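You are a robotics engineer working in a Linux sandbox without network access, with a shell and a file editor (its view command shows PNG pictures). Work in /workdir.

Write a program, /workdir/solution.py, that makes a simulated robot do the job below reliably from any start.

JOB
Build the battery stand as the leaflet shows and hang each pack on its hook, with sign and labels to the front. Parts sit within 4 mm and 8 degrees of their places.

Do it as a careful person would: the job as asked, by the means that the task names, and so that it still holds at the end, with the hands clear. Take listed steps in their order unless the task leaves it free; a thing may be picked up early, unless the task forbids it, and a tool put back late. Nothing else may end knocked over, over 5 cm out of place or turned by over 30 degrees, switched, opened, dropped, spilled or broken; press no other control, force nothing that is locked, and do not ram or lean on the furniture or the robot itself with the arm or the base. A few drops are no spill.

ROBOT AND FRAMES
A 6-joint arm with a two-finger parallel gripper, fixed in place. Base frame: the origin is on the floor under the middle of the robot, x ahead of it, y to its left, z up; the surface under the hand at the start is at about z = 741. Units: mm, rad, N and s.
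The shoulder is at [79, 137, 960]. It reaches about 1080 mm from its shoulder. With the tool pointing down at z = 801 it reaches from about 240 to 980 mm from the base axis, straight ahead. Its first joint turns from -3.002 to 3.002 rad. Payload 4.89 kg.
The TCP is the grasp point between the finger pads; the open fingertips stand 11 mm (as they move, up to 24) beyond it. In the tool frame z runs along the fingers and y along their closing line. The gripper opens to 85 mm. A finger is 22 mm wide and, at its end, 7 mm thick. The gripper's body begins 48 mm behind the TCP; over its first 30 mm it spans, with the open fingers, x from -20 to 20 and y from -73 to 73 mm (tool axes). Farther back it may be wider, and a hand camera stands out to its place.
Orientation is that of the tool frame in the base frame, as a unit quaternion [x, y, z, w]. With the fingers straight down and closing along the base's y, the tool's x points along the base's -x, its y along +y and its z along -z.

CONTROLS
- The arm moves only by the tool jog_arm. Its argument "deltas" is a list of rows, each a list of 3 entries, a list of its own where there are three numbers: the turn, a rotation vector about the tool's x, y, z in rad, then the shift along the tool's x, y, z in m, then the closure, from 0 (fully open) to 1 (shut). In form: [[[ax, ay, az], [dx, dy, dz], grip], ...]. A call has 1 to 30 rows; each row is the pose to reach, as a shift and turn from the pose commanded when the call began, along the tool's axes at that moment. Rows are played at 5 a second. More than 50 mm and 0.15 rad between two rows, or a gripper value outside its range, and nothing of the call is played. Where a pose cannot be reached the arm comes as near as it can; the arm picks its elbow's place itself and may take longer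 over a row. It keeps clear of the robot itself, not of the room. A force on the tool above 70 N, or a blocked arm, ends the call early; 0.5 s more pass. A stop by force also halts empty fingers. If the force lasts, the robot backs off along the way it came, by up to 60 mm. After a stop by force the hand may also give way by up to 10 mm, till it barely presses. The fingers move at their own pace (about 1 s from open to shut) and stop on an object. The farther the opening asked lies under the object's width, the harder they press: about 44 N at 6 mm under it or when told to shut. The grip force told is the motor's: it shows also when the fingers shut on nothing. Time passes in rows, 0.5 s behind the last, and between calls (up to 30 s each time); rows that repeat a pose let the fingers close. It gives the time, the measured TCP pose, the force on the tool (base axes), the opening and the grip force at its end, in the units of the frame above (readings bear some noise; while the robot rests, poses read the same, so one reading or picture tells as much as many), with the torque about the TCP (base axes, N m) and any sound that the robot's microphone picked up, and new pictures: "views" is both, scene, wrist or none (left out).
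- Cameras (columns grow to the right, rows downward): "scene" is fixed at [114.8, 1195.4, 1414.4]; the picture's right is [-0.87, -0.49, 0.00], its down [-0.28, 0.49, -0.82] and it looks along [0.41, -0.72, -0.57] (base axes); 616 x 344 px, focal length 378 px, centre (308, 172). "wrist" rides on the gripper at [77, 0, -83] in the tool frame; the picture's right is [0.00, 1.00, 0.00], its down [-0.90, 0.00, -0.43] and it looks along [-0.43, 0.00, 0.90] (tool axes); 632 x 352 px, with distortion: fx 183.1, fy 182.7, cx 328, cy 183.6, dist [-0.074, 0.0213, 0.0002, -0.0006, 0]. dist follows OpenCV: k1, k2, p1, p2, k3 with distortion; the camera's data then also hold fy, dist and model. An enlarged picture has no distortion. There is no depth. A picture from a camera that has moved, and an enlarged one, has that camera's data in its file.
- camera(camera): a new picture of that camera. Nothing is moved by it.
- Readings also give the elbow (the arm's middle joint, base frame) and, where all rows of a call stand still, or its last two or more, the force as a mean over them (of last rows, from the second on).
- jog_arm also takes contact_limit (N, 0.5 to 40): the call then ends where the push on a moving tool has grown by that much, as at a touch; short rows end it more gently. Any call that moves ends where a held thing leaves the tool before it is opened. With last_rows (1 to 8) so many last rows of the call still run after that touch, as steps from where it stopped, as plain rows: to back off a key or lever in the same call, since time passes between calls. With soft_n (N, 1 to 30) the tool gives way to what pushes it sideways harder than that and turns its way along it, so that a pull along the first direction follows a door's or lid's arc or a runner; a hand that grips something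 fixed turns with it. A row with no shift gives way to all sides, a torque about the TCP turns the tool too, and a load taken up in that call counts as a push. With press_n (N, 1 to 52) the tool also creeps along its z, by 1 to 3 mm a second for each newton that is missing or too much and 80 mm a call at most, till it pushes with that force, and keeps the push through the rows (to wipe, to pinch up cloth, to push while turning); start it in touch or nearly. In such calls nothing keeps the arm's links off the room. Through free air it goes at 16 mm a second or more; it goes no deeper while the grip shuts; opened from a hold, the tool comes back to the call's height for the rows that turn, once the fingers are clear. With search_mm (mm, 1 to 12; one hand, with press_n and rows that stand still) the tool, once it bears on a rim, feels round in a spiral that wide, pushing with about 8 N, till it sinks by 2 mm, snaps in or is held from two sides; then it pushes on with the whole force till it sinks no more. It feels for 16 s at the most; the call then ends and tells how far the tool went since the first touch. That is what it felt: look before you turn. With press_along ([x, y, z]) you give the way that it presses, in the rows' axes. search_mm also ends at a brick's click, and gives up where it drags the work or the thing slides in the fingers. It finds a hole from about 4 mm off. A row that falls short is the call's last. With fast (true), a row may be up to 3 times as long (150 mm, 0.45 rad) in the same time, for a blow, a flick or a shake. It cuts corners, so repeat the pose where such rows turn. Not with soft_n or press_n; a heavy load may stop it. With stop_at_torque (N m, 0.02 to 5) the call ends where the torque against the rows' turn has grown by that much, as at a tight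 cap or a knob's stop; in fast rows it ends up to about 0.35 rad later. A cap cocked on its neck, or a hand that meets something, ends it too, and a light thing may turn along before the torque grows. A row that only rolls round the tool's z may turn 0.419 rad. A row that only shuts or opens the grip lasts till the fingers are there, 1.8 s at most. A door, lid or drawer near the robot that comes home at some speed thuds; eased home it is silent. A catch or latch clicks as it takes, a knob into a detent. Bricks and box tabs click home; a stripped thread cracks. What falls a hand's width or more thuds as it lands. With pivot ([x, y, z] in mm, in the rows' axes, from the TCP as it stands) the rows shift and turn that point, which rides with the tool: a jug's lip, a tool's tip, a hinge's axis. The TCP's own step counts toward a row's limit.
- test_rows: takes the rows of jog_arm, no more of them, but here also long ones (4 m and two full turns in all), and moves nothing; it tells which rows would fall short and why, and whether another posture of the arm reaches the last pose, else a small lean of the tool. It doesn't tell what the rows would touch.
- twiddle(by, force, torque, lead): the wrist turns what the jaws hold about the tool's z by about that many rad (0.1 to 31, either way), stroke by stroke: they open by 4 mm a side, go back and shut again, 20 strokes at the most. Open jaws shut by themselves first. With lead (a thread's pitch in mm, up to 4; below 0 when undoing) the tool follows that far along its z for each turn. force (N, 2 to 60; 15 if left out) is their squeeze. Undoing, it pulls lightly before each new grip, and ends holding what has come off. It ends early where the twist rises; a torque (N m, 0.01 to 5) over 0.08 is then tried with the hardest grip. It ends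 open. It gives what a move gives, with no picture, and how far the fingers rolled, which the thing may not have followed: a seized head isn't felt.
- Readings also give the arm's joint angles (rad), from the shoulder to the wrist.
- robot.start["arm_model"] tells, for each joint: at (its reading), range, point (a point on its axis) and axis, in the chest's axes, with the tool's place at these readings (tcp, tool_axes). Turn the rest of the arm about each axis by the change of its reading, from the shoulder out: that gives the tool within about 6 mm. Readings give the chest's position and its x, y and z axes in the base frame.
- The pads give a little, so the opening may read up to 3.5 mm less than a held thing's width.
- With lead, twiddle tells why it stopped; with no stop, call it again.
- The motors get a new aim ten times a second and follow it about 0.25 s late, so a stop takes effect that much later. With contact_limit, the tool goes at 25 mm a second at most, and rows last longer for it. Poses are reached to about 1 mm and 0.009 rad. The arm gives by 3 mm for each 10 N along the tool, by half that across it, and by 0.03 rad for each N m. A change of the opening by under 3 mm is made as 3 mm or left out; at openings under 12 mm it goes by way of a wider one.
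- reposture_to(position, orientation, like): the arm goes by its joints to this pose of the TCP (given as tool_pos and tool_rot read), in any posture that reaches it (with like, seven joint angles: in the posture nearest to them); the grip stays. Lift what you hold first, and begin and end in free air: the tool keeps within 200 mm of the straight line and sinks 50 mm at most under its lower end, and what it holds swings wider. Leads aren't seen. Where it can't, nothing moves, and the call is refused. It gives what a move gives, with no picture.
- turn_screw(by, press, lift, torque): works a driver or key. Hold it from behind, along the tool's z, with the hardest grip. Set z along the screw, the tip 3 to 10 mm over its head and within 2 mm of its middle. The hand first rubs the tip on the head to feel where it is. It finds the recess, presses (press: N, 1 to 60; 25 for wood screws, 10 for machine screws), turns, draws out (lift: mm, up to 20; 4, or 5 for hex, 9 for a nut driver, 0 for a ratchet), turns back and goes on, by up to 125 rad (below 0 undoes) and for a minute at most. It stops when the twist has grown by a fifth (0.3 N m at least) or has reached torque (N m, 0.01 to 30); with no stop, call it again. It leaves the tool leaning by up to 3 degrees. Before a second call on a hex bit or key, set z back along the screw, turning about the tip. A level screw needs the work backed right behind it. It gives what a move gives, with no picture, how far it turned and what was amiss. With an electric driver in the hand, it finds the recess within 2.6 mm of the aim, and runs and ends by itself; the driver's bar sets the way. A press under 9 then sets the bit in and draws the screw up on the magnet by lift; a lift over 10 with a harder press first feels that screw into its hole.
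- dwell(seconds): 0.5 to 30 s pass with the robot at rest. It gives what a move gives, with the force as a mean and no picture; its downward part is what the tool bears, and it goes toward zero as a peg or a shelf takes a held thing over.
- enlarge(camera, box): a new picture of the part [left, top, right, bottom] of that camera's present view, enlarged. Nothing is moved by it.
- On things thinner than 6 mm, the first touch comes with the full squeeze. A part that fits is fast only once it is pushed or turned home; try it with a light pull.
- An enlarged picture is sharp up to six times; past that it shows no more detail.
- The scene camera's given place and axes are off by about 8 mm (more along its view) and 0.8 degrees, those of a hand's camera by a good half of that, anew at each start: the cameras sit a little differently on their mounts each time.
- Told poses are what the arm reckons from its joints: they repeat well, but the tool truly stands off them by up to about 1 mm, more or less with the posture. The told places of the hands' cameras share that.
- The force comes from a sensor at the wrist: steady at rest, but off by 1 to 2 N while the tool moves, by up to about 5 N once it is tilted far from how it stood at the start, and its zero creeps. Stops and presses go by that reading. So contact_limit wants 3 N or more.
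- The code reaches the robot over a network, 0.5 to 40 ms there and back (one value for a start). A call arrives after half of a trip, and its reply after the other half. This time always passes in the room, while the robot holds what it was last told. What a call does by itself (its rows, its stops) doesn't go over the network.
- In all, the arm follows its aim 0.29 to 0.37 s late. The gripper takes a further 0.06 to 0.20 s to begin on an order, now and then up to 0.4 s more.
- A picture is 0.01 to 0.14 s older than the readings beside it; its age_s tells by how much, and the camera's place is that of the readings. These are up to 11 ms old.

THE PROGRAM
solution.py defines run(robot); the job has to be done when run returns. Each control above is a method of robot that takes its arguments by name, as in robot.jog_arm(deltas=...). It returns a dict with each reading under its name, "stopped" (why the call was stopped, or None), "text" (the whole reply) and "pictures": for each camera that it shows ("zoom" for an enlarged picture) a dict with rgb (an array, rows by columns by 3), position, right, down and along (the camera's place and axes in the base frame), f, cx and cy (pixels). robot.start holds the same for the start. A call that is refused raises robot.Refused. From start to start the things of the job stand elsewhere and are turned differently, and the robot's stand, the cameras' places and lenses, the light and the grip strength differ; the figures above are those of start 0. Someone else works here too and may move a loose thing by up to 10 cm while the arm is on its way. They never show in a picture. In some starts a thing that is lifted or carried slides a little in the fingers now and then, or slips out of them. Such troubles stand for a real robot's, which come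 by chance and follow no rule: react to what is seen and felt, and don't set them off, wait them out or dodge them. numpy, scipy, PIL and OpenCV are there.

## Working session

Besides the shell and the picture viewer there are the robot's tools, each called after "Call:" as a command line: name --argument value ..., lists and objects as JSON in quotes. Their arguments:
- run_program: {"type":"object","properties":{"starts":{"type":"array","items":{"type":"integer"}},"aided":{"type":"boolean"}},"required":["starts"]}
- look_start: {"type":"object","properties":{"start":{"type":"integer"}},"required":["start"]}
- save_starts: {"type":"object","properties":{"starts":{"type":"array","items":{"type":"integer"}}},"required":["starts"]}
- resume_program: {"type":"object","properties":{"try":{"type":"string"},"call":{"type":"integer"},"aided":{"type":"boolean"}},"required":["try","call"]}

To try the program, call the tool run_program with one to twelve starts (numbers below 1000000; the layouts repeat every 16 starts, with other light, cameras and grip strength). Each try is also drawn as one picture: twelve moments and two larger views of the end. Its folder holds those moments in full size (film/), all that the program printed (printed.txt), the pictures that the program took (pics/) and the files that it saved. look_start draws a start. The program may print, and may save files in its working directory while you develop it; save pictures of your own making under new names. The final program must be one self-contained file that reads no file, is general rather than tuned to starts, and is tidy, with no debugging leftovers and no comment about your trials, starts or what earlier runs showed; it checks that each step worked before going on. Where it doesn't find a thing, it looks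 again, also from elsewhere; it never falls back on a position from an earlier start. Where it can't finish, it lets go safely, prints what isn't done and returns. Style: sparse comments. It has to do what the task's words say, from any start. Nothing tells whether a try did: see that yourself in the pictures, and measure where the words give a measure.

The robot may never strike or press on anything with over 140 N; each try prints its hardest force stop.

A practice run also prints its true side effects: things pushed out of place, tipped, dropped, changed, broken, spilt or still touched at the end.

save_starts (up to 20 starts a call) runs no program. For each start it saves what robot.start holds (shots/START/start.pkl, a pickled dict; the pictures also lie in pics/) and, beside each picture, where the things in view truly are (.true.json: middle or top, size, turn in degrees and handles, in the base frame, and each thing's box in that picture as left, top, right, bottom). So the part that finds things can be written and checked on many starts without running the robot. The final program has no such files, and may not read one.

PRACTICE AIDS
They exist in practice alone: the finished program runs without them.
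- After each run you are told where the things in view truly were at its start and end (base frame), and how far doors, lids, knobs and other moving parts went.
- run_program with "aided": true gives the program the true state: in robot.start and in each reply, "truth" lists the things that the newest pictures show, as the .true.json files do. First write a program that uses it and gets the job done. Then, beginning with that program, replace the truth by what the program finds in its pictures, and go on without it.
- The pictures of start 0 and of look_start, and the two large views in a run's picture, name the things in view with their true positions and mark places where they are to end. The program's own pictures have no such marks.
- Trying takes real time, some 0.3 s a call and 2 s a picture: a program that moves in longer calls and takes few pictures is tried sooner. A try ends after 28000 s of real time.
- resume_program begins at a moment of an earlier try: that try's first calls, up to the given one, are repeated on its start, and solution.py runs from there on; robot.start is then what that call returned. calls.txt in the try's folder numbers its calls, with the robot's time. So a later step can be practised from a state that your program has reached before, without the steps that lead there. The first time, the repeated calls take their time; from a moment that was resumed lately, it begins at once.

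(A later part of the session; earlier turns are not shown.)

```bash
cd /workdir && cat src/h_handler.py
```

```text
# ---------------------------------------------------------------- handling

# The part's pose (for a twin, maybe turned round), the tool's pose in it, and the opening to come with.
Grip = collections.namedtuple("Grip", "T tool opening")


def pinch_poses(part, pinches, degrees):
    """Rows of rank, width, spot and the tool's pose in the part, in steps all round each pinch."""
    angles = np.arange(0, 360, degrees) * DEG
    for (rank, (axis, width, spot)), angle, side in itertools.product(enumerate(pinches), angles, SIDES):
        y, spot = side * np.eye(3)[axis], np.array(spot) * part.scale
        z = turn(y * angle)[:3, (axis + 1) % 3]
        yield rank, width * part.scale, spot, pose(spot, np.c_[np.cross(y, z), y, z]) @ shift(z=-fingertip(width))


def tipped(T, spot, G, cant):
    """The pose that the fingers tip a part into if they come at a cant."""
    return T @ pose(spot) @ turn(G[:3, 0] * cant * DEG) @ pose(-spot)


def slenderness(part, T):
    """The part's height at pose T, over the width that it stands on."""
    corners = part.shape.solids.corners()
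    heights = corners @ T[2, :3]
    sole = np.ptp(corners[heights < heights.min() + 0.5], axis=0)
    return np.ptp(heights) / max(np.median(sole), 0.1)


class Handler(Surveyor):
    """Grips parts, carries them and puts them down."""
    PAD = np.array(list(itertools.product(range(-10, 11, 4), SIDES, (-2, -3.5, -5, -7, -9, -12, -16, -20))))
    CANTS = (0, -13, 13)

    def __init__(self, robot):
        super().__init__(robot)
        self.failed_grips = []

    def grips(self, part, origin, goal, pinches):
        """Rows of cost, the part's poses before and after the fingers close, the tool's pose in it, and width."""
        starts = [origin, origin @ FLIP] if part.shape.twin else [origin]
        for rank, width, spot, G in pinch_poses(part, pinches, 7.5):
            for T, cant in itertools.product(starts, self.CANTS[:1] if part.base else self.CANTS):
                start = tipped(T, spot, G, cant)
                a, b = lean(start @ G), lean(goal @ G)
                if a < (95 if width < 8 else 65) * DEG and b < 65 * DEG:
                    blind = max(0, spot[0] * G[0, 0])
                    failures = self.failures_near(start @ G) + self.failures_near(goal @ G)
                    cost = a * a + b * b + 0.05 * rank + 0.016 * blind + 0.03 * abs(cant) + 0.7 * failures
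                    yield cost, T, start, G, width

    def plan(self, part, origin, goal, pinches):
        """The best grip for taking the part from one pose to another, or None."""
        things, best, chosen = self.things(part), np.inf, None
        for cost, T, start, G, width in sorted(self.grips(part, origin, goal, pinches), key=lambda row: row[0]):
            if cost >= best:
                break
            G, touch = self.deepest(part, G, width, (start, goal), things)
            if touch:
                a, b = (self.chain.joints(U @ G)[5] for U in (start, goal))
                cost += 0.02 * (abs(a) + abs(b) + abs(a - b)) + max(abs(a), abs(b), 2.7) - 2.7 + 8 / touch
                cost += self.chain.joints(shift(z=70) @ goal @ shift(y=-55) @ G) is None
                if cost < best:
                    best, chosen = cost, Grip(T, inv(T) @ start @ G, width + 14)
        return chosen

    def failures_near(self, T):
        return sum(norm((T - F)[:3, 3]) < 30 and norm(turn_of(inv(F) @ T)) < 20 * DEG for F in self.failed_grips)

    def deepest(self, part, G, width, places, things):
        """The grip, pushed on as far as there is room at all places, and how much of a pad then touches."""
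        if any(gripper(width + 14).moved(T @ G @ shift(z=-11)).gap(things, 2) < 1 for T in places):
            return G, 0
        body = part.shape.solids.moved(np.eye(4), part.scale)
        bulk = gripper(width) + sum((gripper(width + 14).moved(shift(z=-z)) for z in (0, 25, 50, 70)), Solids())
        for depth in np.arange(10, -12, -1.5):
            H = G @ shift(z=depth)
            if (gripper(width + 2).moved(H).gap(body, 2) > 0.5
                    and all(bulk.moved(T @ H).gap(things, 2) > 1 for T in places)):
                pads = self.PAD * (1, width / 2 - 0.3, 1) + Z * fingertip(width)
                touch = body.contain(apply(H, pads)).sum() / 2
                stops = (U for T in places for U in (T @ H, T @ H @ shift(z=-70), shift(z=70) @ T @ H))
                return H, touch * (touch >= 4 and all(self.clearance(U, things, Solids()) > 8 for U in stops))
        return G, 0

    def take(self, part, grip):
        """Closes the fingers on the part."""
        part.T, G = grip.T, grip.tool
        self.grip(grip.opening)
        self.go(part.T @ G @ shift(z=-70))
        if not self.confirm(part):
            self.relocate(part)
            if norm(part.corners - part.placed(grip.T).corners).max() > 5:
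                raise Trouble(f"the {part.name} has moved")
            self.grip(grip.opening)
            self.go(part.T @ G @ shift(z=-70))
        T = part.T @ G
        self.failed_grips.append(T)
        self.move(T @ shift(z=-55))
        if not self.move(T @ shift(z=-2), 5, contact_limit=8):
            self.settle(T, 15 * Z)
        elif norm((T - self.tool)[:3, 3]) > 5:
            raise Trouble(f"something is in the way of the {part.name}")
        self.grip(0)
        self.play([self.aim] * 2)
        self.hold = self.seat(part)
        self.held, part.base = part, None
        self.failed_grips.pop()

    def seat(self, part):
        """The part's pose in the closed fingers, by the pinch that the opening tells of."""
        hold, pads = inv(self.tool) @ part.T, shift(z=fingertip(self.width) - 8)
        options = [(abs(hold[1, axis]), hold[:3, axis] * np.sign(hold[1, axis]), spot)
                   for axis, width, spot in part.shape.pinches
                   if -3.5 < self.width - width * part.scale < 2.5 and abs(hold[1, axis]) > 0.15]
        if self.width < 1 or not options:
            part.lost = True
            raise Trouble(f"the fingers missed the {part.name}")
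        _, axis, spot = best_of(options)
        hold = pads @ turn(swing(axis, Y)) @ inv(pads) @ hold
        return shift(y=-apply(hold, np.array(spot) * part.scale)[1]) @ hold

    def lift(self):
        """Raises the held part: straight up, or at a slant if something stands over it or the hand."""
        part, start, things = self.held, self.aim, self.things(self.table)
        bulk = gripper(self.width).moved(start)

        def room(way):
            steps = [pose(far * way) for far in range(10, 51, 10)]
            return min(min(bulk.moved(D).gap(things), part.solids.moved(D).gap(things) + 6, 3) for D in steps)

        ways = [Z] if part.base else [Z, -start[:3, 2], *unit(ring(2 * Z, 1)), *unit(ring(Z, 2))]
        if self.move(pose(50 * max(ways, key=room)) @ start, 5, contact_limit=15):
            self.failed_grips.append(start)
            self.move(start, 3, contact_limit=8)
            self.release()
            raise Trouble(f"the {part.name} is caught")

    def regauge(self):
        """Sees how the held part sits in the fingers now: as before, slid down, or turned between them."""
        part, scene, closing = self.held, self.mounts["scene"], self.tool[:3, 1]
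        shots = [self.look(part.corners, camera, 20) for camera in self.mounts]
        for shot in shots:
            shot.cover = self.bulk()
        across = unit(np.cross(Z, closing))
        down = np.cross(across, closing)
        pads = inv(part.T) @ pose(apply(self.tool, Z * (fingertip(self.width) - 10)), np.c_[across, closing, down])
        straight, turned = leeway(0.3, 0.4, 0.7, 0.2, 0.25, 0.2, frame=pads), leeway(1, 0.4, 2, 0.2, 5, 0.2, frame=pads)
        cases = ([(slide, straight, 0.02 * (slide != 0)) for slide in range(-6, 31, 2)]
                 + [(slide, turned, 0.045) for slide in (0, 6, 14, 22)] + [(0, 0.4 * turned, 0.02)])
        fits, others, calibrated = [], self.screens(part), scene.T
        for slide, room, handicap in cases:
            guess = part.placed(pose(slide * down) @ part.T)
            score = fit([(guess, shot) for shot in shots], {guess: room, scene: leeway(1, 1)}, others, trust=0.2)
            fits.append((score - handicap, guess.T))
            scene.T = calibrated
        part.T = best_of(fits)[1]
        self.hold = inv(self.tool) @ part.T

    def lower(self, height, beyond=7):
        """Lowers the held part until it bears on something; returns how far above the height that is."""
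        for limit in (5, 9):
            way = max(self.held.T[2, 3] - height, 0)
            steps = np.r_[np.arange(1.5, min(way, 8), 1.5), np.arange(9, way - 1, 3), way + np.arange(beyond)]
            stopped = self.play([shift(z=-z) @ self.aim for z in steps], contact_limit=limit)
            left = self.held.T[2, 3] - height
            if not stopped or left < 2.5 or way - left < 9:
                break
        return left

    def release(self):
        """Lets go, backs off and opens the hand."""
        self.held = None
        if self.closure == 1 and self.width > 1:
            self.grip(self.width + 12)
        way_back = (self.aim @ shift(z=-z) for z in (5, 15, 30, 50, 70, 70))
        self.play([self.aim] + [T for T in way_back if self.headroom(T, 0) > 5])
        self.spread()

    def spread(self):
        """Opens the empty hand as far as there is room."""
        things = self.things()
        self.grip(next((w for w in range(85, int(self.width), -10) if gripper(w).moved(self.tool).gap(things) > 3),
                       self.width))


class Rescuer(Handler):
    """Gets a part that lies badly into a pose from which it can be fitted."""

    def free_spots(self, part):
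        """Spots on the table with room around them, at a handy distance from the arm."""
        x, y = np.array([600, 350]) - 90 - 0.4 * part.shape.size.max()
        grid = self.wall.world(list(itertools.product(np.linspace(-x, x, 41), np.linspace(-y, y - 50, 21), [0])))
        grid[:, 2] = self.table.T[2, 3]
        things = self.things(part, self.table)
        low, high = (things.distances(grid + z * Z).min(axis=0) for z in (0, 150))
        merit = np.minimum(low, 130) + 0.2 * high - 0.2 * np.abs(norm((grid - self.chain.points[0])[:, :2]) - 560)
        spots = []
        for spot in grid[np.argsort(-merit)]:
            if len(spots) < 3 and all(norm(spot - other) > 180 for other in spots):
                spots.append(spot)
        return spots

    def rests(self, part):
        """Poses in which the part can be left on the table."""
        things = self.things(part, self.table)
        for Q, yaw, spot in itertools.product(QUARTER_TURNS, (0, 45 * DEG), self.free_spots(part)):
            low = part.placed(Q).solids.corners()[:, 2].min()
            rest = upright(spot, heading(self.wall.T[:3, 0]) + yaw) @ shift(*-part.placed(Q).centre[:2], -low) @ Q
            if slenderness(part, rest) < 12 and part.placed(rest).solids.gap(things) > 15:
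                yield rest

    def workable(self, part, T, cants=(0,)):
        """For each grip of a fixed list, whether the arm can use it on the part at pose T."""
        things = self.things(part)
        return np.array([any(lean(U @ G) < 65 * DEG and self.failures_near(U @ G) < 2
                             and self.deepest(part, G, width, [U], things)[1]
                             for U in (tipped(T, spot, G, cant) for cant in cants))
                         for _, width, spot, G in pinch_poses(part, part.shape.pinches, 15)])

    def bridges(self, step):
        """Poses in which the part lies flat across its two posts, so that it can be taken by its faces."""
        part, solids = step.part, step.part.shape.solids
        balance = np.average(solids.centres, axis=0, weights=solids.halves.prod(axis=1)) * part.scale
        a, b = (post.world((0, 0, POST.size[2] + 3)) for post in step.supports)
        rests = [upright((a + b) / 2, heading(way * (b - a))) @ turn(X * face * np.pi / 2) @ pose(-balance)
                 for way, face in itertools.product(SIDES, SIDES)]
        grips = [(rest, self.plan(part, rest, step.place(), step.pinches)) for rest in rests]
        return [rest for rest, _ in sorted((row for row in grips if row[1]), key=lambda row: lean(row[1].tool))]

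    def stages(self, step):
        """The rests that the part can be taken to, those with the easiest way on to its goal first."""
        part, goal = step.part, step.place()
        first = self.workable(part, part.T, self.CANTS)
        if not (self.held or first.any()):
            return []
        last = sum(self.workable(part, T) for T in ([goal, goal @ FLIP] if part.shape.twin else [goal]))
        last[len(last) * len(step.pinches) // len(part.shape.pinches):] = 0
        rests = list(self.rests(part))
        able = np.array([last] + [self.workable(part, rest) for rest in rests], float)
        risks = np.array([0] + [slenderness(part, rest) / 8 for rest in rests])
        costs = dijkstra(1 + 2 / (able @ able.T + 0.01) + risks, indices=0)[1:]
        shared = able[1:] @ (first | bool(self.held))
        bridges = self.bridges(step) if len(step.supports) == 2 else []
        return bridges + [rests[k] for k in np.argsort(costs + 1 / (shared + 0.01)) if shared[k]]

    def put_down(self, rests):
        """Leaves the held part in the first of these poses that the grip allows."""
        things = self.things()
        for rest in rests:
            T = rest @ inv(self.hold)
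            room = self.clearance(T, things, gripper(self.width) + gripper(self.width + 12), 0.15)
            route = room > -2 and self.route(shift(z=35) @ T)
            if route:
                self.go(shift(z=35) @ T, route)
                self.regauge()
                T = shift(z=12) @ rest @ inv(self.hold)
                if not self.move(T, 5, contact_limit=5):
                    self.settle(T, self.hold[:3, 3])
                self.lower(rest[2, 3], 25)
                return self.release()
        raise Trouble(f"there is nowhere to put the {self.held.name}")

    def restage(self, step):
        """Takes the part one stage nearer to a pose from which it can go to its goal."""
        part, stages = step.part, self.stages(step)
        for rest in stages:
            grip = self.plan(part, part.T, rest, part.shape.pinches)
            if grip:
                self.take(part, grip)
                self.lift()
                self.regauge()
                return self.put_down([rest] + stages)
        self.shove(part)

    def shoves(self, part):
        """Rows of cost and the tool's poses before and after a push that may make the part easier to grip."""
        things, overhead = self.things(part), Solids.of([Box(60, 60, (40, 300))])
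        length = np.eye(3)[part.shape.size.argmax()] * part.shape.size
        for azimuth, far in itertools.product(np.arange(0, 360, 30) * DEG, (25, 50, 80)):
            way = direction(azimuth, 90 * DEG)
            end = part.placed(pose(far * way) @ part.T)
            blocked = sum(part.solids.moved(pose(s * way + 4 * Z)).gap(things) < 0 for s in range(5, far + 1, 5))
            cost = blocked - np.log(1 + self.workable(part, end.T).sum()) - overhead.moved(pose(end.centre)).gap(things) / 40
            for share in (0, -0.3, 0.3):
                tip = part.world(part.shape.centre + share * length)
                while part.solids.distances(tip + np.outer(range(0, 60, 10), Z)).min() < 18:
                    tip = tip - 2 * way
                for yaw, tilt, roll in itertools.product(range(0, 360, 45), (10, 30, 45, 58), (0, 180)):
                    A = hand(tip, azimuth + yaw * DEG, tilt * DEG) @ turn(Z * roll * DEG) @ shift(z=-fingertip(0))
                    A = shift(z=part.solids.corners()[:, 2].min() + 2 - gripper(0).moved(A).corners()[:, 2].min()) @ A
                    yield cost + abs(share) + tilt / 150 + self.failures_near(A), A, pose((far + 10) * way) @ A

    def shove(self, part):
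        """Pushes a part that can't be gripped aside with the closed fingers."""
        before, after, back = self.things(), self.things(part), shift(z=-70)
        self.grip(0)
        for _, A, B in sorted(self.shoves(part), key=lambda row: row[0]):
            if all(gripper(0).moved(T).gap(things, 2) > 1 and self.clearance(T, things, Solids()) > 8
                   for a, b, things in ((A, B, after), (A @ back, A, before), (B, B @ back, after))
                   for T in np.linspace(a, b, 6)):
                self.failed_grips.append(A)
                self.go(A @ back)
                part.lost = True
                if not self.move(A, 5, contact_limit=5):
                    self.move(B, 5, contact_limit=5)
                    part.T = pose(0.7 * (self.tool - A)[:3, 3]) @ part.T
                return self.release()
        raise Trouble(f"the fingers can't get at the {part.name}")
```

```bash
cd /workdir && cat src/i_builder.py; cat dev/drop.py; cat src/*.py dev/log.py dev/drop.py | diff - solution.py && echo same
```

```text
# ---------------------------------------------------------------- building

class Step:
    """A part, the parts that carry it, and its place on them as a function of their present poses.

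    depth: how far it is lowered into them; a pack, which is threaded on, has none."""

    def __init__(self, part, supports, place, depth=0):
        self.part, self.supports, self.place, self.depth = part, supports, place, depth * part.scale
        self.pinches = part.shape.pinches if depth else part.shape.pinches[:2]
        self.checked, self.tries, self.balks = False, 0, 0

    def sits(self, mm, degrees):
        part, goal = self.part, self.place()
        turns = [norm(turn_of(inv(T) @ part.T)) for T in ([goal, goal @ FLIP] if part.shape.twin else [goal])]
        return not part.lost and norm(part.centre - part.placed(goal).centre) < mm and min(turns) < degrees * DEG


def leaflet(foot, parts):
    """The steps in the leaflet's order: posts, cross bar, hooks, packs, sign."""
    posts, (bar,), hooks, (sign,) = ([p for p in parts if p.shape is shape] for shape in (POST, BAR, HOOK, SIGN))
    packs = [next(p for p in parts if p.shape is shape) for shape in PACKS.values()]

    def facing(at, line):
        return upright(at, heading(line * np.sign(line @ foot.T[:3, 0])))

    def in_forks(z):
        a, b = (post.world((0, 0, 170)) for post in posts)
        return facing((a + b) / 2, b - a) @ shift(z=(z - 170) * foot.scale)

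    def on_bar(x):
        return facing(bar.world((0, 0, 22)), bar.T[:3, 0]) @ pose(np.array([x, 0, -20]) * foot.scale)

    def on_peg(hook, spot=PEG[-1] - 3 * Z):
        return facing(hook.world(spot), hook.T[:3, 0]) @ pose(-HOLE * foot.scale)

    sockets = sorted((-100, 100), key=lambda x: -norm(foot.world((x, 30, 0)) - sign.centre))
    place = functools.partial
    return ([Step(post, [foot], place(foot.at, x, 30, 12), 38) for post, x in zip(posts, sockets)]
            + [Step(bar, posts, place(in_forks, 137), 38)]
            + [Step(hook, [bar], place(on_bar, x), 20) for hook, x in zip(hooks, HOOK_PLACES.values())]
            + [Step(pack, [hook], place(on_peg, hook)) for pack, hook in zip(packs, hooks)]
            + [Step(sign, posts, place(in_forks, 159), 16)])


class Builder(Rescuer):
    """Works through the leaflet, checking each step and doing it again where need be."""
    TRIES = 14
    OFFSETS = [(0, 0), (0, 1), (0, -1), (1, 0), (-1, 0), (1, 1.5), (-1, -1.5), (-1, 1.5), (1, -1.5)]

    def __init__(self, robot):
        super().__init__(robot)
        self.foot, self.steps = None, []

    def pending(self):
        return [step for step in self.steps if not (step.checked and step.sits(12, 20))]

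    def step_of(self, part):
        return next(step for step in self.steps if step.part is part)

    def leads(self, part):
        """A part that was lost near its place may have fallen into it."""
        home = part.placed(self.step_of(part).place())
        if norm((home.centre - part.centre)[:2]) < 40:
            yield home
        yield from super().leads(part)

    def pull_out(self, step):
        """Lifts the held part, or draws it off the peg that it hangs on."""
        if step.depth or step.supports[0].solids.distances(step.part.world([HOLE])).min() > 6:
            return self.lift()
        for spot in PEG[2::-1]:
            self.move(step.place(spot) @ inv(self.hold), 3, contact_limit=6)

    def approach(self, step):
        """Brings the held part near its place, and makes sure of how both stand."""
        stops = [shift(z=step.depth + 30)] if step.depth else [shift(0, -55, 120), shift(0, -55, 7)]
        for stop in stops:
            self.go(step.place() @ stop @ inv(self.hold))
            eye = (self.tool @ CAMERA)[:3, 3]
            if not self.confirm(min(step.supports, key=lambda part: norm(part.centre - eye))):
                self.relocate(*step.supports)
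                if self.pending()[0] is not step:
                    raise Trouble("the stand has come apart")
                self.go(step.place() @ stop @ inv(self.hold))
        self.regauge()

    def insert(self, step, x, y):
        """Lowers the held part into its supports; returns whether it went home."""
        goal = step.place() @ shift(1.2 * x, 1.2 * y)
        T = shift(z=step.depth + 3) @ goal @ inv(self.hold)
        self.move(shift(z=12) @ T, 10)
        if not self.move(T, 3, contact_limit=5):
            self.settle(T, self.hold[:3, 3])
            left = self.lower(goal[2, 3])
            if left < 3:
                return True
            if left < step.depth - 6:
                self.regauge()
                if step.sits(step.depth if step.balks else 5, 4):
                    return True
        self.move(shift(z=T[2, 3] + 25 - self.aim[2, 3]) @ self.aim, 5)
        return False

    def hang(self, step, x, z):
        """Threads the held pack onto its peg; returns whether the peg then bears it."""
        poses = [step.place(spot) @ shift(3 * x, 0, 3 * z) @ inv(self.hold) for spot in PEG]
        hole, along = apply(self.hold, HOLE * self.held.scale), step.place()[:3, 1]
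        way_back = [self.aim]
        self.move(poses[0], 5)
        free = self.weigh()
        for T in poses:
            if self.move(T, 3, contact_limit=4) or abs((self.weigh() - free) @ along) > 2:
                break
            self.settle(T, hole)
            way_back.insert(0, T)
        else:
            for _ in range(8):
                self.play([shift(z=-1) @ self.aim])
                if (self.weigh() - free)[2] > 1.2:
                    return True
        for T in way_back:
            self.move(T, 3)
        return False

    def check(self, step):
        part = step.part
        self.locate(*step.supports, part)
        if part.strayed:
            part.T = self.right_way_round(part, part.T, part.shots, 0.03)
        step.checked = step.sits(4, 8)
        if step.checked:
            part.base = step.supports[0] if len(step.supports) == 1 else self.foot

    def put_aside(self):
        step = self.step_of(self.held)
        self.failed_grips.append(step.place() @ inv(self.hold))
        self.put_down(self.stages(step))

    def perform(self, step):
        part = step.part
        step.balks += self.held is part
        if self.held and (self.held is not part or step.balks % 2 == 0):
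            self.put_aside()
        self.locate(*step.supports)
        if self.pending()[0] is not step:
            raise Trouble("the stand has come apart")
        if not self.held:
            self.locate(part)
            if step.sits(4, 8):
                return self.check(step)
            grip = self.plan(part, part.T, step.place(), step.pinches)
            if not grip or self.failures_near(grip.T @ grip.tool) > 1:
                return self.restage(step)
            self.take(part, grip)
            self.pull_out(step)
        self.approach(step)
        for offset in self.OFFSETS[:5 + 4 * step.balks]:
            if self.clearance(step.place() @ inv(self.hold), self.things(), gripper(self.width), 0.1) < -1:
                self.put_aside()
                raise Trouble(f"the {part.name} has turned in the fingers")
            if (self.insert if step.depth else self.hang)(step, *offset):
                part.T, part.base, self.held = step.place(), self.foot, None
                self.release()
                return self.check(step)
            self.regauge()
        raise Trouble(f"the {part.name} won't go into its place")

    def inspect(self):
        """Looks at every part of the finished stand."""
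        self.locate(self.foot, *(step.part for step in self.steps))
        for step in self.steps:
            if not step.sits(4, 8):
                self.check(step)

    def build(self):
        for attempt in range(3):
            try:
                self.foot = self.survey()
                break
            except Trouble as trouble:
                if attempt == 2:
                    raise
                print(f"Looking again: {trouble}.")
        self.steps = leaflet(self.foot, self.parts)
        while self.pending():
            step = self.pending()[0]
            step.tries += 1
            if step.tries > self.TRIES:
                raise Trouble(f"the {step.part.name} could not be fitted")
            try:
                self.perform(step)
                if not self.pending():
                    self.inspect()
            except Trouble as trouble:
                print(f"Trying again: {trouble}.")
                if self.closure and not self.held:
                    self.release()

    def stand_clear(self):
        try:
            if self.held:
                self.put_down(self.rests(self.held))
            self.lookout(self.chain.bearing(self.tool[:3, 3]))
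        except Trouble:
            self.release()


def run(robot):
    builder = Builder(robot)
    try:
        builder.build()
        print("The stand is built and the packs hang on their hooks.")
    except (Trouble, robot.Refused) as trouble:
        undone = ", ".join(step.part.name for step in builder.pending()) or "everything"
        print(f"Stopped: {trouble}. Not done: {undone}.")
    builder.stand_clear()


Logged=Builder
class Builder(Logged):
    def __init__(s,robot):
        super().__init__(robot); s.rng=np.random.default_rng(int(robot.start['pictures']['scene']['rgb'].sum())+SEED)
        s.when=set(s.rng.choice(10,NDROP,replace=False,p=np.array(W)/sum(W)).tolist())
    def go(s,B,route=None):
        k=next((k for k,st in enumerate(s.steps) if st.part is s.held),None)
        if k in s.when:
            s.when.remove(k); route=route or s.route(B)
            if route:
                s.play(route[:1+s.rng.integers(int(len(route)*.85))]); p=s.held
                s.say('DROP',p.name,apply(inv(s.foot.T),p.centre)); s.held=None; p.lost=True
                s.grip(s.width+8); s.play([s.aim]*3); s.grip(0)
                raise Trouble(f"the {p.name} slipped out of the fingers")
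        super().go(B,route)
SEED=2; NDROP=2; W=[.01,.01,9,.01,.01,.01,.01,.01,.01,9]
same
```

Call:
run_program --starts '[18,23,25,26,12,15,16,17,19,20,21,22]' --aided true

```text
start 18: the program ran to its end; ended at 1223 s after 770 calls; force stops 0; side effects: none; picture: runs/025_start18/film.png
truly, at the start (base frame, mm): stand foot middle [546.0, 248.0, 756.0], turned 132.0 degrees; forked post middle [690.0, 582.0, 826.0], turned -98.0 degrees; forked post middle [677.0, 484.0, 826.0], turned -98.0 degrees; cross bar middle [588.0, 397.0, 745.0], turned 175.0 degrees; header sign middle [625.0, 541.0, 773.0], turned -98.0 degrees; display hook middle [534.0, 35.0, 767.0], turned -88.0 degrees; battery pack middle [630.0, -39.0, 785.0], turned -88.0 degrees; display hook middle [536.0, -42.0, 767.0], turned -88.0 degrees; battery pack middle [632.0, -116.0, 785.0], turned -88.0 degrees; display hook middle [538.0, -118.0, 767.0], turned -88.0 degrees; battery pack middle [628.0, 38.0, 785.0], turned -88.0 degrees; hook and battery board middle [576.0, -41.0, 752.0], turned -88.0 degrees
truly, at the end (base frame, mm): stand foot middle [546.0, 248.0, 756.0], turned 132.0 degrees; forked post middle [590.0, 155.0, 830.0], turned 132.0 degrees; forked post middle [459.0, 302.0, 830.0], turned -48.0 degrees; cross bar middle [525.0, 228.0, 892.0], turned 132.0 degrees; header sign middle [525.0, 229.0, 933.0], turned 132.0 degrees; display hook middle [582.0, 204.0, 892.0], turned 132.0 degrees; battery pack middle [586.0, 207.0, 849.0], turned 132.0 degrees; display hook middle [544.0, 246.0, 892.0], turned 132.0 degrees; battery pack middle [548.0, 249.0, 849.0], turned 132.0 degrees; display hook middle [506.0, 288.0, 892.0], turned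 132.0 degrees; battery pack middle [509.0, 291.0, 849.0], turned 132.0 degrees; hook and battery board middle [578.0, -40.0, 752.0], turned -88.0 degrees

start 23: the program ran to its end; ended at 2158 s after 1204 calls; force stops 0; side effects: none; picture: runs/025_start23/film.png
truly, at the start (base frame, mm): stand foot middle [603.0, 443.0, 754.0], turned 20.0 degrees; forked post middle [669.0, 737.0, 819.0], turned -87.0 degrees; forked post middle [674.0, 645.0, 819.0], turned -87.0 degrees; cross bar middle [559.0, 685.0, 750.0], turned -87.0 degrees; header sign middle [616.0, 688.0, 769.0], turned -87.0 degrees; display hook middle [586.0, 200.0, 764.0], turned -88.0 degrees; battery pack middle [678.0, 132.0, 781.0], turned -88.0 degrees; display hook middle [589.0, 128.0, 764.0], turned -88.0 degrees; battery pack middle [681.0, 59.0, 781.0], turned -88.0 degrees; display hook middle [592.0, 56.0, 764.0], turned -88.0 degrees; battery pack middle [675.0, 204.0, 781.0], turned -88.0 degrees
truly, at the end (base frame, mm):

start 25: the program ran to its end; ended at 1006 s after 685 calls; force stops 0; side effects: none; picture: runs/025_start25/film.png
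truly, at the start (base frame, mm): stand foot middle [470.0, -357.0, 770.0], turned -122.0 degrees; forked post middle [788.0, -197.0, 836.0], turned -134.0 degrees; forked post middle [723.0, -264.0, 836.0], turned -134.0 degrees; cross bar middle [673.0, -152.0, 767.0], turned -134.0 degrees; header sign middle [715.0, -192.0, 786.0], turned -134.0 degrees; display hook middle [341.0, -505.0, 780.0], turned -136.0 degrees; battery pack middle [351.0, -620.0, 797.0], turned -136.0 degrees; display hook middle [288.0, -556.0, 780.0], turned -136.0 degrees; battery pack middle [299.0, -671.0, 797.0], turned -136.0 degrees; display hook middle [236.0, -607.0, 780.0], turned -136.0 degrees; battery pack middle [403.0, -569.0, 797.0], turned -136.0 degrees; frame parts board middle [715.0, -192.0, 763.0], turned -134.0 degrees
truly, at the end (base frame, mm): stand foot middle [470.0, -357.0, 770.0], turned -122.0 degrees; forked post middle [443.0, -450.0, 840.0], turned -122.0 degrees; forked post middle [543.0, -292.0, 840.0], turned -122.0 degrees; cross bar middle [493.0, -370.0, 899.0], turned -122.0 degrees; header sign middle [491.0, -370.0, 938.0], turned -122.0 degrees; display hook middle [500.0, -312.0, 899.0], turned -122.0 degrees; battery pack middle [496.0, -310.0, 857.0], turned -121.0 degrees; display hook middle [472.0, -357.0, 899.0], turned -122.0 degrees; battery pack middle [468.0, -355.0, 857.0], turned -122.0 degrees; display hook middle [443.0, -403.0, 899.0], turned -122.0 degrees; battery pack middle [439.0, -400.0, 857.0], turned -122.0 degrees; frame parts board middle [714.0, -191.0, 763.0], turned -134.0 degrees

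start 26: the program ran to its end; ended at 992 s after 703 calls; force stops 0; side effects: none; picture: runs/025_start26/film.png
truly, at the start (base frame, mm): stand foot middle [483.0, 360.0, 773.0], turned -41.0 degrees; forked post middle [542.0, 703.0, 840.0], turned -94.0 degrees; forked post middle [536.0, 608.0, 840.0], turned -94.0 degrees; cross bar middle [423.0, 663.0, 769.0], turned -94.0 degrees; header sign middle [482.0, 659.0, 789.0], turned -94.0 degrees; display hook middle [489.0, 167.0, 783.0], turned -92.0 degrees; battery pack middle [579.0, 90.0, 800.0], turned -92.0 degrees; display hook middle [487.0, 93.0, 783.0], turned -92.0 degrees; battery pack middle [577.0, 16.0, 800.0], turned -92.0 degrees; display hook middle [485.0, 18.0, 783.0], turned -92.0 degrees; battery pack middle [581.0, 164.0, 800.0], turned -92.0 degrees; frame parts board middle [482.0, 659.0, 766.0], turned -94.0 degrees; hook and battery board middle [527.0, 91.0, 769.0], turned -92.0 degrees
truly, at the end (base frame, mm): stand foot middle [483.0, 360.0, 773.0], turned -41.0 degrees; forked post middle [574.0, 318.0, 844.0], turned 139.0 degrees; forked post middle [429.0, 444.0, 844.0], turned -41.0 degrees; cross bar middle [501.0, 380.0, 904.0], turned 139.0 degrees; header sign middle [500.0, 379.0, 944.0], turned -41.0 degrees; display hook middle [443.0, 397.0, 904.0], turned -41.0 degrees; battery pack middle [441.0, 395.0, 862.0], turned -42.0 degrees; display hook middle [485.0, 361.0, 904.0], turned -41.0 degrees; battery pack middle [482.0, 357.0, 862.0], turned -41.0 degrees; display hook middle [526.0, 325.0, 904.0], turned -41.0 degrees; battery pack middle [523.0, 322.0, 862.0], turned -41.0 degrees; hook and battery board middle [527.0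, 91.0, 769.0], turned -92.0 degrees

start 12: the program ran to its end; ended at 1089 s after 685 calls; force stops 0; side effects: none; picture: runs/025_start12/film.png
truly, at the start (base frame, mm): stand foot middle [542.0, 322.0, 761.0], turned 83.0 degrees; forked post middle [654.0, 649.0, 832.0], turned -91.0 degrees; forked post middle [653.0, 549.0, 832.0], turned -91.0 degrees; cross bar middle [532.0, 601.0, 758.0], turned -91.0 degrees; header sign middle [594.0, 600.0, 778.0], turned -91.0 degrees; display hook middle [546.0, 89.0, 772.0], turned -86.0 degrees; battery pack middle [647.0, 17.0, 790.0], turned -86.0 degrees; display hook middle [551.0, 11.0, 772.0], turned -86.0 degrees; battery pack middle [652.0, -61.0, 790.0], turned -86.0 degrees; display hook middle [556.0, -67.0, 772.0], turned -86.0 degrees; battery pack middle [642.0, 95.0, 790.0], turned -86.0 degrees; hook and battery board middle [592.0, 14.0, 757.0], turned -86.0 degrees
truly, at the end (base frame, mm): stand foot middle [542.0, 322.0, 761.0], turned 83.0 degrees; forked post middle [502.0, 227.0, 836.0], turned -97.0 degrees; forked post middle [526.0, 425.0, 836.0], turned -97.0 degrees; cross bar middle [515.0, 325.0, 899.0], turned -97.0 degrees; header sign middle [516.0, 326.0, 941.0], turned 83.0 degrees; display hook middle [534.0, 265.0, 899.0], turned 83.0 degrees; battery pack middle [539.0, 264.0, 855.0], turned 84.0 degrees; display hook middle [541.0, 322.0, 899.0], turned 83.0 degrees; battery pack middle [546.0, 321.0, 855.0], turned 83.0 degrees; display hook middle [548.0, 380.0, 899.0], turned 83.0 degrees; battery pack middle [553.0, 378.0, 855.0], turned 82.0 degrees

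start 15: the program ran to its end; ended at 1041 s after 711 calls; force stops 0; side effects: none; picture: runs/025_start15/film.png
truly, at the start (base frame, mm): stand foot middle [436.0, 507.0, 765.0], turned 167.0 degrees; forked post middle [545.0, 809.0, 834.0], turned -84.0 degrees; forked post middle [555.0, 712.0, 834.0], turned -84.0 degrees; cross bar middle [432.0, 748.0, 761.0], turned -84.0 degrees; header sign middle [492.0, 755.0, 781.0], turned -84.0 degrees; display hook middle [509.0, 276.0, 775.0], turned -92.0 degrees; battery pack middle [600.0, 197.0, 793.0], turned -92.0 degrees; display hook middle [507.0, 200.0, 775.0], turned -92.0 degrees; battery pack middle [598.0, 121.0, 793.0], turned -92.0 degrees; display hook middle [504.0, 124.0, 775.0], turned -92.0 degrees; battery pack middle [603.0, 273.0, 793.0], turned -92.0 degrees; hook and battery board middle [547.0, 199.0, 761.0], turned -92.0 degrees
truly, at the end (base frame, mm): stand foot middle [436.0, 507.0, 765.0], turned 167.0 degrees; forked post middle [524.0, 457.0, 838.0], turned 167.0 degrees; forked post middle [335.0, 502.0, 838.0], turned 167.0 degrees; cross bar middle [429.0, 481.0, 899.0], turned 167.0 degrees; header sign middle [430.0, 482.0, 940.0], turned 167.0 degrees; display hook middle [491.0, 493.0, 899.0], turned 167.0 degrees; battery pack middle [492.0, 497.0, 856.0], turned 167.0 degrees; display hook middle [435.0, 506.0, 899.0], turned 167.0 degrees; battery pack middle [436.0, 510.0, 856.0], turned 166.0 degrees; display hook middle [380.0, 519.0, 899.0], turned 167.0 degrees; battery pack middle [381.0, 524.0, 856.0], turned 167.0 degrees

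start 16: the program ran to its end; ended at 1083 s after 740 calls; force stops 0; side effects: none; picture: runs/025_start16/film.png
truly, at the start (base frame, mm): stand foot middle [438.0, 508.0, 764.0], turned 0.0 degrees; forked post middle [546.0, 773.0, 831.0], turned -91.0 degrees; forked post middle [545.0, 679.0, 831.0], turned -91.0 degrees; cross bar middle [431.0, 728.0, 761.0], turned -91.0 degrees; header sign middle [489.0, 727.0, 780.0], turned -91.0 degrees; display hook middle [485.0, 250.0, 774.0], turned -86.0 degrees; battery pack middle [581.0, 184.0, 792.0], turned -86.0 degrees; display hook middle [491.0, 177.0, 774.0], turned -86.0 degrees; battery pack middle [587.0, 110.0, 792.0], turned -86.0 degrees; display hook middle [496.0, 103.0, 774.0], turned -86.0 degrees; battery pack middle [576.0, 257.0, 792.0], turned -86.0 degrees; hook and battery board middle [529.0, 180.0, 760.0], turned -86.0 degrees
truly, at the end (base frame, mm): stand foot middle [438.0, 508.0, 764.0], turned 0.0 degrees; forked post middle [344.0, 536.0, 835.0], turned 180.0 degrees; forked post middle [532.0, 535.0, 835.0], turned 180.0 degrees; cross bar middle [438.0, 535.0, 894.0], turned 180.0 degrees; header sign middle [438.0, 533.0, 934.0], turned 0.0 degrees; display hook middle [383.0, 510.0, 894.0], turned 0.0 degrees; battery pack middle [383.0, 506.0, 852.0], turned 0.0 degrees; display hook middle [438.0, 510.0, 894.0], turned 0.0 degrees; battery pack middle [438.0, 506.0, 853.0], turned -1.0 degrees; display hook middle [492.0, 510.0, 894.0], turned 0.0 degrees; battery pack middle [493.0, 505.0, 852.0], turned 0.0 degrees

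start 17: the program ran to its end; ended at 1633 s after 990 calls; force stops 0; side effects: none; picture: runs/025_start17/film.png
truly, at the start (base frame, mm): stand foot middle [496.0, 434.0, 760.0], turned -50.0 degrees; forked post middle [671.0, 748.0, 828.0], turned -101.0 degrees; forked post middle [652.0, 652.0, 828.0], turned -101.0 degrees; cross bar middle [545.0, 723.0, 756.0], turned -101.0 degrees; header sign middle [604.0, 711.0, 776.0], turned -101.0 degrees; display hook middle [540.0, 246.0, 770.0], turned -94.0 degrees; battery pack middle [629.0, 165.0, 788.0], turned -94.0 degrees; display hook middle [535.0, 170.0, 770.0], turned -94.0 degrees; battery pack middle [624.0, 89.0, 788.0], turned -94.0 degrees; display hook middle [530.0, 94.0, 770.0], turned -94.0 degrees; battery pack middle [633.0, 240.0, 788.0], turned -94.0 degrees
truly, at the end (base frame, mm): stand foot middle [496.0, 434.0, 760.0], turned -50.0 degrees; forked post middle [580.0, 376.0, 832.0], turned -50.0 degrees; forked post middle [456.0, 527.0, 832.0], turned -50.0 degrees; cross bar middle [517.0, 451.0, 894.0], turned -50.0 degrees; header sign middle [516.0, 450.0, 935.0], turned -50.0 degrees; display hook middle [461.0, 478.0, 894.0], turned -50.0 degrees; battery pack middle [455.0, 475.0, 850.0], turned -51.0 degrees; display hook middle [497.0, 435.0, 894.0], turned -50.0 degrees; battery pack middle [493.0, 432.0, 851.0], turned -50.0 degrees; display hook middle [533.0, 391.0, 894.0], turned -50.0 degrees; battery pack middle [529.0, 388.0, 850.0], turned -50.0 degrees

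start 19: the program ran to its end; ended at 1053 s after 682 calls; force stops 0; side effects: none; picture: runs/025_start19/film.png
truly, at the start (base frame, mm): stand foot middle [565.0, 221.0, 754.0], turned 129.0 degrees; forked post middle [432.0, 561.0, 822.0], turned -47.0 degrees; forked post middle [498.0, 490.0, 822.0], turned -47.0 degrees; cross bar middle [379.0, 446.0, 751.0], turned -47.0 degrees; header sign middle [423.0, 486.0, 771.0], turned -47.0 degrees; display hook middle [731.0, 104.0, 765.0], turned -47.0 degrees; battery pack middle [850.0, 112.0, 782.0], turned -47.0 degrees; display hook middle [782.0, 49.0, 765.0], turned -47.0 degrees; battery pack middle [901.0, 57.0, 782.0], turned -47.0 degrees; display hook middle [833.0, -6.0, 765.0], turned -47.0 degrees; battery pack middle [799.0, 167.0, 782.0], turned -47.0 degrees; hook and battery board middle [811.0, 76.0, 751.0], turned -47.0 degrees
truly, at the end (base frame, mm): stand foot middle [565.0, 221.0, 754.0], turned 129.0 degrees; forked post middle [604.0, 129.0, 826.0], turned -51.0 degrees; forked post middle [482.0, 278.0, 826.0], turned -51.0 degrees; cross bar middle [544.0, 204.0, 887.0], turned -51.0 degrees; header sign middle [545.0, 205.0, 928.0], turned 129.0 degrees; display hook middle [600.0, 176.0, 887.0], turned 129.0 degrees; battery pack middle [604.0, 178.0, 844.0], turned 129.0 degrees; display hook middle [564.0, 220.0, 887.0], turned 129.0 degrees; battery pack middle [568.0, 223.0, 844.0], turned 130.0 degrees; display hook middle [529.0, 263.0, 887.0], turned 129.0 degrees; battery pack middle [533.0, 265.0, 844.0], turned 129.0 degrees; hook and battery board middle [811.0, 75.0, 751.0], turned -47.0 degrees

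start 20: the program ran to its end; ended at 960 s after 662 calls; force stops 0; side effects: none; picture: runs/025_start20/film.png
truly, at the start (base frame, mm): stand foot middle [412.0, 454.0, 766.0], turned -58.0 degrees; forked post middle [262.0, 787.0, 836.0], turned -47.0 degrees; forked post middle [330.0, 714.0, 836.0], turned -47.0 degrees; cross bar middle [207.0, 668.0, 762.0], turned -47.0 degrees; header sign middle [252.0, 710.0, 783.0], turned -47.0 degrees; display hook middle [594.0, 304.0, 776.0], turned -44.0 degrees; battery pack middle [716.0, 319.0, 795.0], turned -44.0 degrees; display hook middle [650.0, 250.0, 776.0], turned -44.0 degrees; battery pack middle [772.0, 265.0, 795.0], turned -44.0 degrees; display hook middle [705.0, 196.0, 776.0], turned -44.0 degrees; battery pack middle [660.0, 373.0, 795.0], turned -44.0 degrees; hook and battery board middle [678.0, 280.0, 762.0], turned -44.0 degrees
truly, at the end (base frame, mm): stand foot middle [412.0, 454.0, 766.0], turned -58.0 degrees; forked post middle [490.0, 385.0, 840.0], turned -58.0 degrees; forked post middle [384.0, 553.0, 840.0], turned -58.0 degrees; cross bar middle [436.0, 468.0, 903.0], turned -58.0 degrees; header sign middle [434.0, 468.0, 945.0], turned -58.0 degrees; display hook middle [383.0, 503.0, 903.0], turned -58.0 degrees; battery pack middle [380.0, 502.0, 859.0], turned -57.0 degrees; display hook middle [413.0, 455.0, 903.0], turned -58.0 degrees; battery pack middle [410.0, 453.0, 859.0], turned -57.0 degrees; display hook middle [444.0, 406.0, 903.0], turned -58.0 degrees; battery pack middle [440.0, 404.0, 859.0], turned -57.0 degrees; frame parts board middle [252.0, 710.0, 759.0], turned -47.0 degrees

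start 21: the program ran to its end; ended at 1116 s after 722 calls; force stops 0; side effects: none; picture: runs/025_start21/film.png
truly, at the start (base frame, mm): stand foot middle [528.0, 340.0, 756.0], turned 80.0 degrees; forked post middle [581.0, 674.0, 823.0], turned -86.0 degrees; forked post middle [587.0, 580.0, 823.0], turned -86.0 degrees; cross bar middle [469.0, 620.0, 753.0], turned -86.0 degrees; header sign middle [527.0, 624.0, 772.0], turned -86.0 degrees; display hook middle [500.0, 131.0, 766.0], turned -89.0 degrees; battery pack middle [593.0, 60.0, 783.0], turned -89.0 degrees; display hook middle [502.0, 58.0, 766.0], turned -89.0 degrees; battery pack middle [595.0, -14.0, 783.0], turned -89.0 degrees; display hook middle [504.0, -16.0, 766.0], turned -89.0 degrees; battery pack middle [591.0, 134.0, 783.0], turned -89.0 degrees; stand leaflet middle [742.0, 574.0, 865.0], turned -89.0 degrees; hook and battery board middle [541.0, 59.0, 752.0], turned -89.0 degrees; frame parts board middle [527.0, 624.0, 749.0], turned -86.0 degrees
truly, at the end (base frame, mm): stand foot middle [528.0, 340.0, 756.0], turned 80.0 degrees; forked post middle [486.0, 252.0, 827.0], turned -100.0 degrees; forked post middle [517.0, 438.0, 827.0], turned -100.0 degrees; cross bar middle [503.0, 346.0, 886.0], turned -100.0 degrees; header sign middle [504.0, 345.0, 926.0], turned 80.0 degrees; display hook middle [518.0, 287.0, 887.0], turned 80.0 degrees; battery pack middle [523.0, 287.0, 844.0], turned 81.0 degrees; display hook middle [527.0, 341.0, 886.0], turned 80.0 degrees; battery pack middle [532.0, 340.0, 844.0], turned 79.0 degrees; display hook middle [536.0, 395.0, 887.0], turned 80.0 degrees; battery pack middle [540.0, 394.0,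 844.0], turned 79.0 degrees

start 22: the program ran to its end; ended at 1086 s after 698 calls; force stops 0; side effects: none; picture: runs/025_start22/film.png
truly, at the start (base frame, mm): stand foot middle [663.0, 211.0, 766.0], turned 23.0 degrees; forked post middle [792.0, 540.0, 835.0], turned -86.0 degrees; forked post middle [798.0, 443.0, 835.0], turned -86.0 degrees; cross bar middle [677.0, 484.0, 763.0], turned -86.0 degrees; header sign middle [737.0, 488.0, 783.0], turned -86.0 degrees; display hook middle [669.0, 6.0, 776.0], turned -94.0 degrees; battery pack middle [757.0, -76.0, 794.0], turned -94.0 degrees; display hook middle [664.0, -70.0, 776.0], turned -94.0 degrees; battery pack middle [752.0, -152.0, 794.0], turned -94.0 degrees; display hook middle [658.0, -146.0, 776.0], turned -94.0 degrees; battery pack middle [762.0, 0.0, 794.0], turned -94.0 degrees; hook and battery board middle [704.0, -73.0, 762.0], turned -94.0 degrees
truly, at the end (base frame, mm): stand foot middle [663.0, 211.0, 766.0], turned 23.0 degrees; forked post middle [563.0, 199.0, 839.0], turned -157.0 degrees; forked post middle [742.0, 274.0, 839.0], turned -157.0 degrees; cross bar middle [653.0, 236.0, 900.0], turned -157.0 degrees; header sign middle [654.0, 235.0, 941.0], turned 23.0 degrees; display hook middle [611.0, 191.0, 900.0], turned 23.0 degrees; battery pack middle [613.0, 186.0, 857.0], turned 23.0 degrees; display hook middle [663.0, 212.0, 900.0], turned 23.0 degrees; battery pack middle [666.0, 208.0, 857.0], turned 23.0 degrees; display hook middle [715.0, 234.0, 900.0], turned 23.0 degrees; battery pack middle [716.0, 229.0, 857.0], turned 23.0 degrees
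```

```bash
cd /workdir; cat dev/odd.sh; for d in runs/025_*; do echo $d $(grep -c . $d/printed.txt) "$(grep -E 'Stopped|The stand is' $d/printed.txt)"; done; bash dev/odd.sh 025_start23 60
```

```text
#!/bin/bash
# usage: odd.sh run [lines]
grep -v '^$' /workdir/runs/$1/printed.txt | sed 's/  */ /g; s/ yaw [-0-9.]*//' | cut -c1-150 | grep -E 'PHANTOM|SHOVE|DROP|LEFT|FAILED|MISSING|Trying|Looking|FIND|TRACK|BARRED|EXAM|Stopped|RESTAGE|ASIDE|JAM|MISSED|OFF|CRASH|STOPPED|SOUND|Error|built' | head -${2:-14}
runs/025_start12 195 The stand is built and the packs hang on their hooks.
runs/025_start15 195 The stand is built and the packs hang on their hooks.
runs/025_start16 208 The stand is built and the packs hang on their hooks.
runs/025_start17 254 The stand is built and the packs hang on their hooks.
runs/025_start18 210 The stand is built and the packs hang on their hooks.
runs/025_start19 184 The stand is built and the packs hang on their hooks.
runs/025_start20 185 The stand is built and the packs hang on their hooks.
runs/025_start21 199 The stand is built and the packs hang on their hooks.
runs/025_start22 198 The stand is built and the packs hang on their hooks.
runs/025_start23 367 Stopped: the sign could not be fitted. Not done: sign.
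runs/025_start25 184 The stand is built and the packs hang on their hooks.
runs/025_start26 195 The stand is built and the packs hang on their hooks.
[147] DROP cross bar [ 36.5 190.2 245.8]
[148] SOUND heard thud
Trying again: the cross bar slipped out of the fingers.
[160] FIND cross bar [573.3 634.1 977.1]
[179] EXAMINE cross bar [557.8 636.1 747.7] 0.66 [570.1 633.9 746.6][ 65.1 -77.2 -75.9] ERR [-0.2 0.4 -0.8] tilt 91.0/90
[179] RESTAGE cross bar [-0. 1. -0.] [-227. -60.7 16.7]
[201] LEFT [-0. -1. 0.] [-57.4 -28.3 177.1]
[311] STOPPED stopped in row 19: the held thing left the tool; the commanded pose is now the measured one [-0.1 -0.8 -0.5]
[311] SOUND heard thud
Trying again: the hook slipped out of the fingers.
[319] FIND hook [614.6 344.5 933.5]
[338] EXAMINE hook [804.4 242.4 761.1] 0.53 [803.5 228.6 737.3][-90.3 2.5 -2. ] ERR [ 0.3 -0.8 -0.3] tilt 90.4/90
[338] RESTAGE hook [-0. -1. -0.] [172.3 177.6 32.1]
[362] LEFT [-0. 0. 1.] [-145.2 -233.4 13.4]
Trying again: the fingers missed the hook.
[391] FIND hook [386.6 550.7 743.4]
[400] EXAMINE hook [386.6 550.7 743.4] 0.18 [363.3 604.3 746.6][-100.5 37.1 30.2] ERR [ 2.1 -21.7 -13.8] tilt 105.2/0 BIG
[418] EXAMINE hook [363.6 629.4 745.8] 0.52 [361.6 655.3 730.5][-0.1 -1. 3.8] ERR [ 0. -0.2 0.5] tilt 1.0/0
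[715] DROP sign [ 14.1 52.3 264.8]
Trying again: the sign slipped out of the fingers.
[728] FIND sign [598.8 496.7 996.1]
[738] EXAMINE sign [594.3 466.8 921.3] 0.86 [424.7 469.1 793.3][-18.5 179. -0.1] ERR [-0.7 -0.1 0.2] tilt 179.9/180
[738] RESTAGE sign [-0. -0. -1.] [ -62.8 -197.2 32.1]
[762] LEFT [-0. -0. -1.] [ 423.5 -173.5 32.4]
[776] RESTAGE sign [-0. -0. -1.] [ 423.7 -173.4 32.5]
[797] LEFT [ 0. -0. -1.] [ 424.1 -173.6 31.9]
[812] RESTAGE sign [-0. -0. -1.] [ 423.8 -173.6 32.3]
[833] LEFT [ 0. -0. -1.] [ 423.8 -173.3 31.8]
[848] RESTAGE sign [ 0. -0. -1.] [ 424. -173.3 32.6]
[869] LEFT [ 0. -0. -1.] [ 423.1 -173.5 31.8]
[884] RESTAGE sign [ 0. -0. -1.] [ 423.4 -173.1 32.3]
[905] LEFT [ 0. -0. -1.] [ 423.9 -173.6 32.2]
[920] RESTAGE sign [ 0. -0. -1.] [ 423.9 -173.6 32.7]
[941] LEFT [-0. -0. -1.] [ 423.8 -173.2 31.9]
[956] RESTAGE sign [-0. -0. -1.] [ 423.6 -173.1 32.6]
[966] STOPPED stopped in row 10: the held thing left the tool; the commanded pose is now the measured one [ 0.8 0.7 -0.4]
Trying again: the sign slipped out of the fingers.
[977] FIND sign [458.1 -16.7 807.2]
[997] EXAMINE sign [459.2 -16.8 760.8] 0.84 [458.7 -17.2 793.4][ 128.1 -126.4 0.2] ERR [ 0.2 -0.8 0. ] tilt 179.9/180
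[997] RESTAGE sign [ 0. -0. -1.] [ 424.1 -173.1 32.3]
[1018] LEFT [ 0. -0. -1.] [ 424.5 -174. 32.3]
[1033] RESTAGE sign [-0. -0. -1.] [ 424.2 -173.5 32.4]
[1055] LEFT [ 0. -0. -1.] [ 423.2 -173.4 32.2]
[1070] RESTAGE sign [ 0. -0. -1.] [ 423.5 -173.2 32.7]
[1093] LEFT [ 0. -0. -1.] [ 424.3 -173.3 31.9]
[1108] RESTAGE sign [-0. -0. -1.] [ 424.1 -173.8 32.7]
[1129] LEFT [-0. -0. -1.] [ 423.5 -173.2 31.9]
[1144] RESTAGE sign [-0. -0. -1.] [ 423.5 -173.2 32.6]
[1165] LEFT [-0. -0. -1.] [ 424. -173.7 31.8]
[1180] RESTAGE sign [-0. -0. -1.] [ 423.9 -173.6 32.5]
[1202] LEFT [-0. -0. -1.] [ 423.4 -173.7 31.8]
Stopped: the sign could not be fitted. Not done: sign.
```

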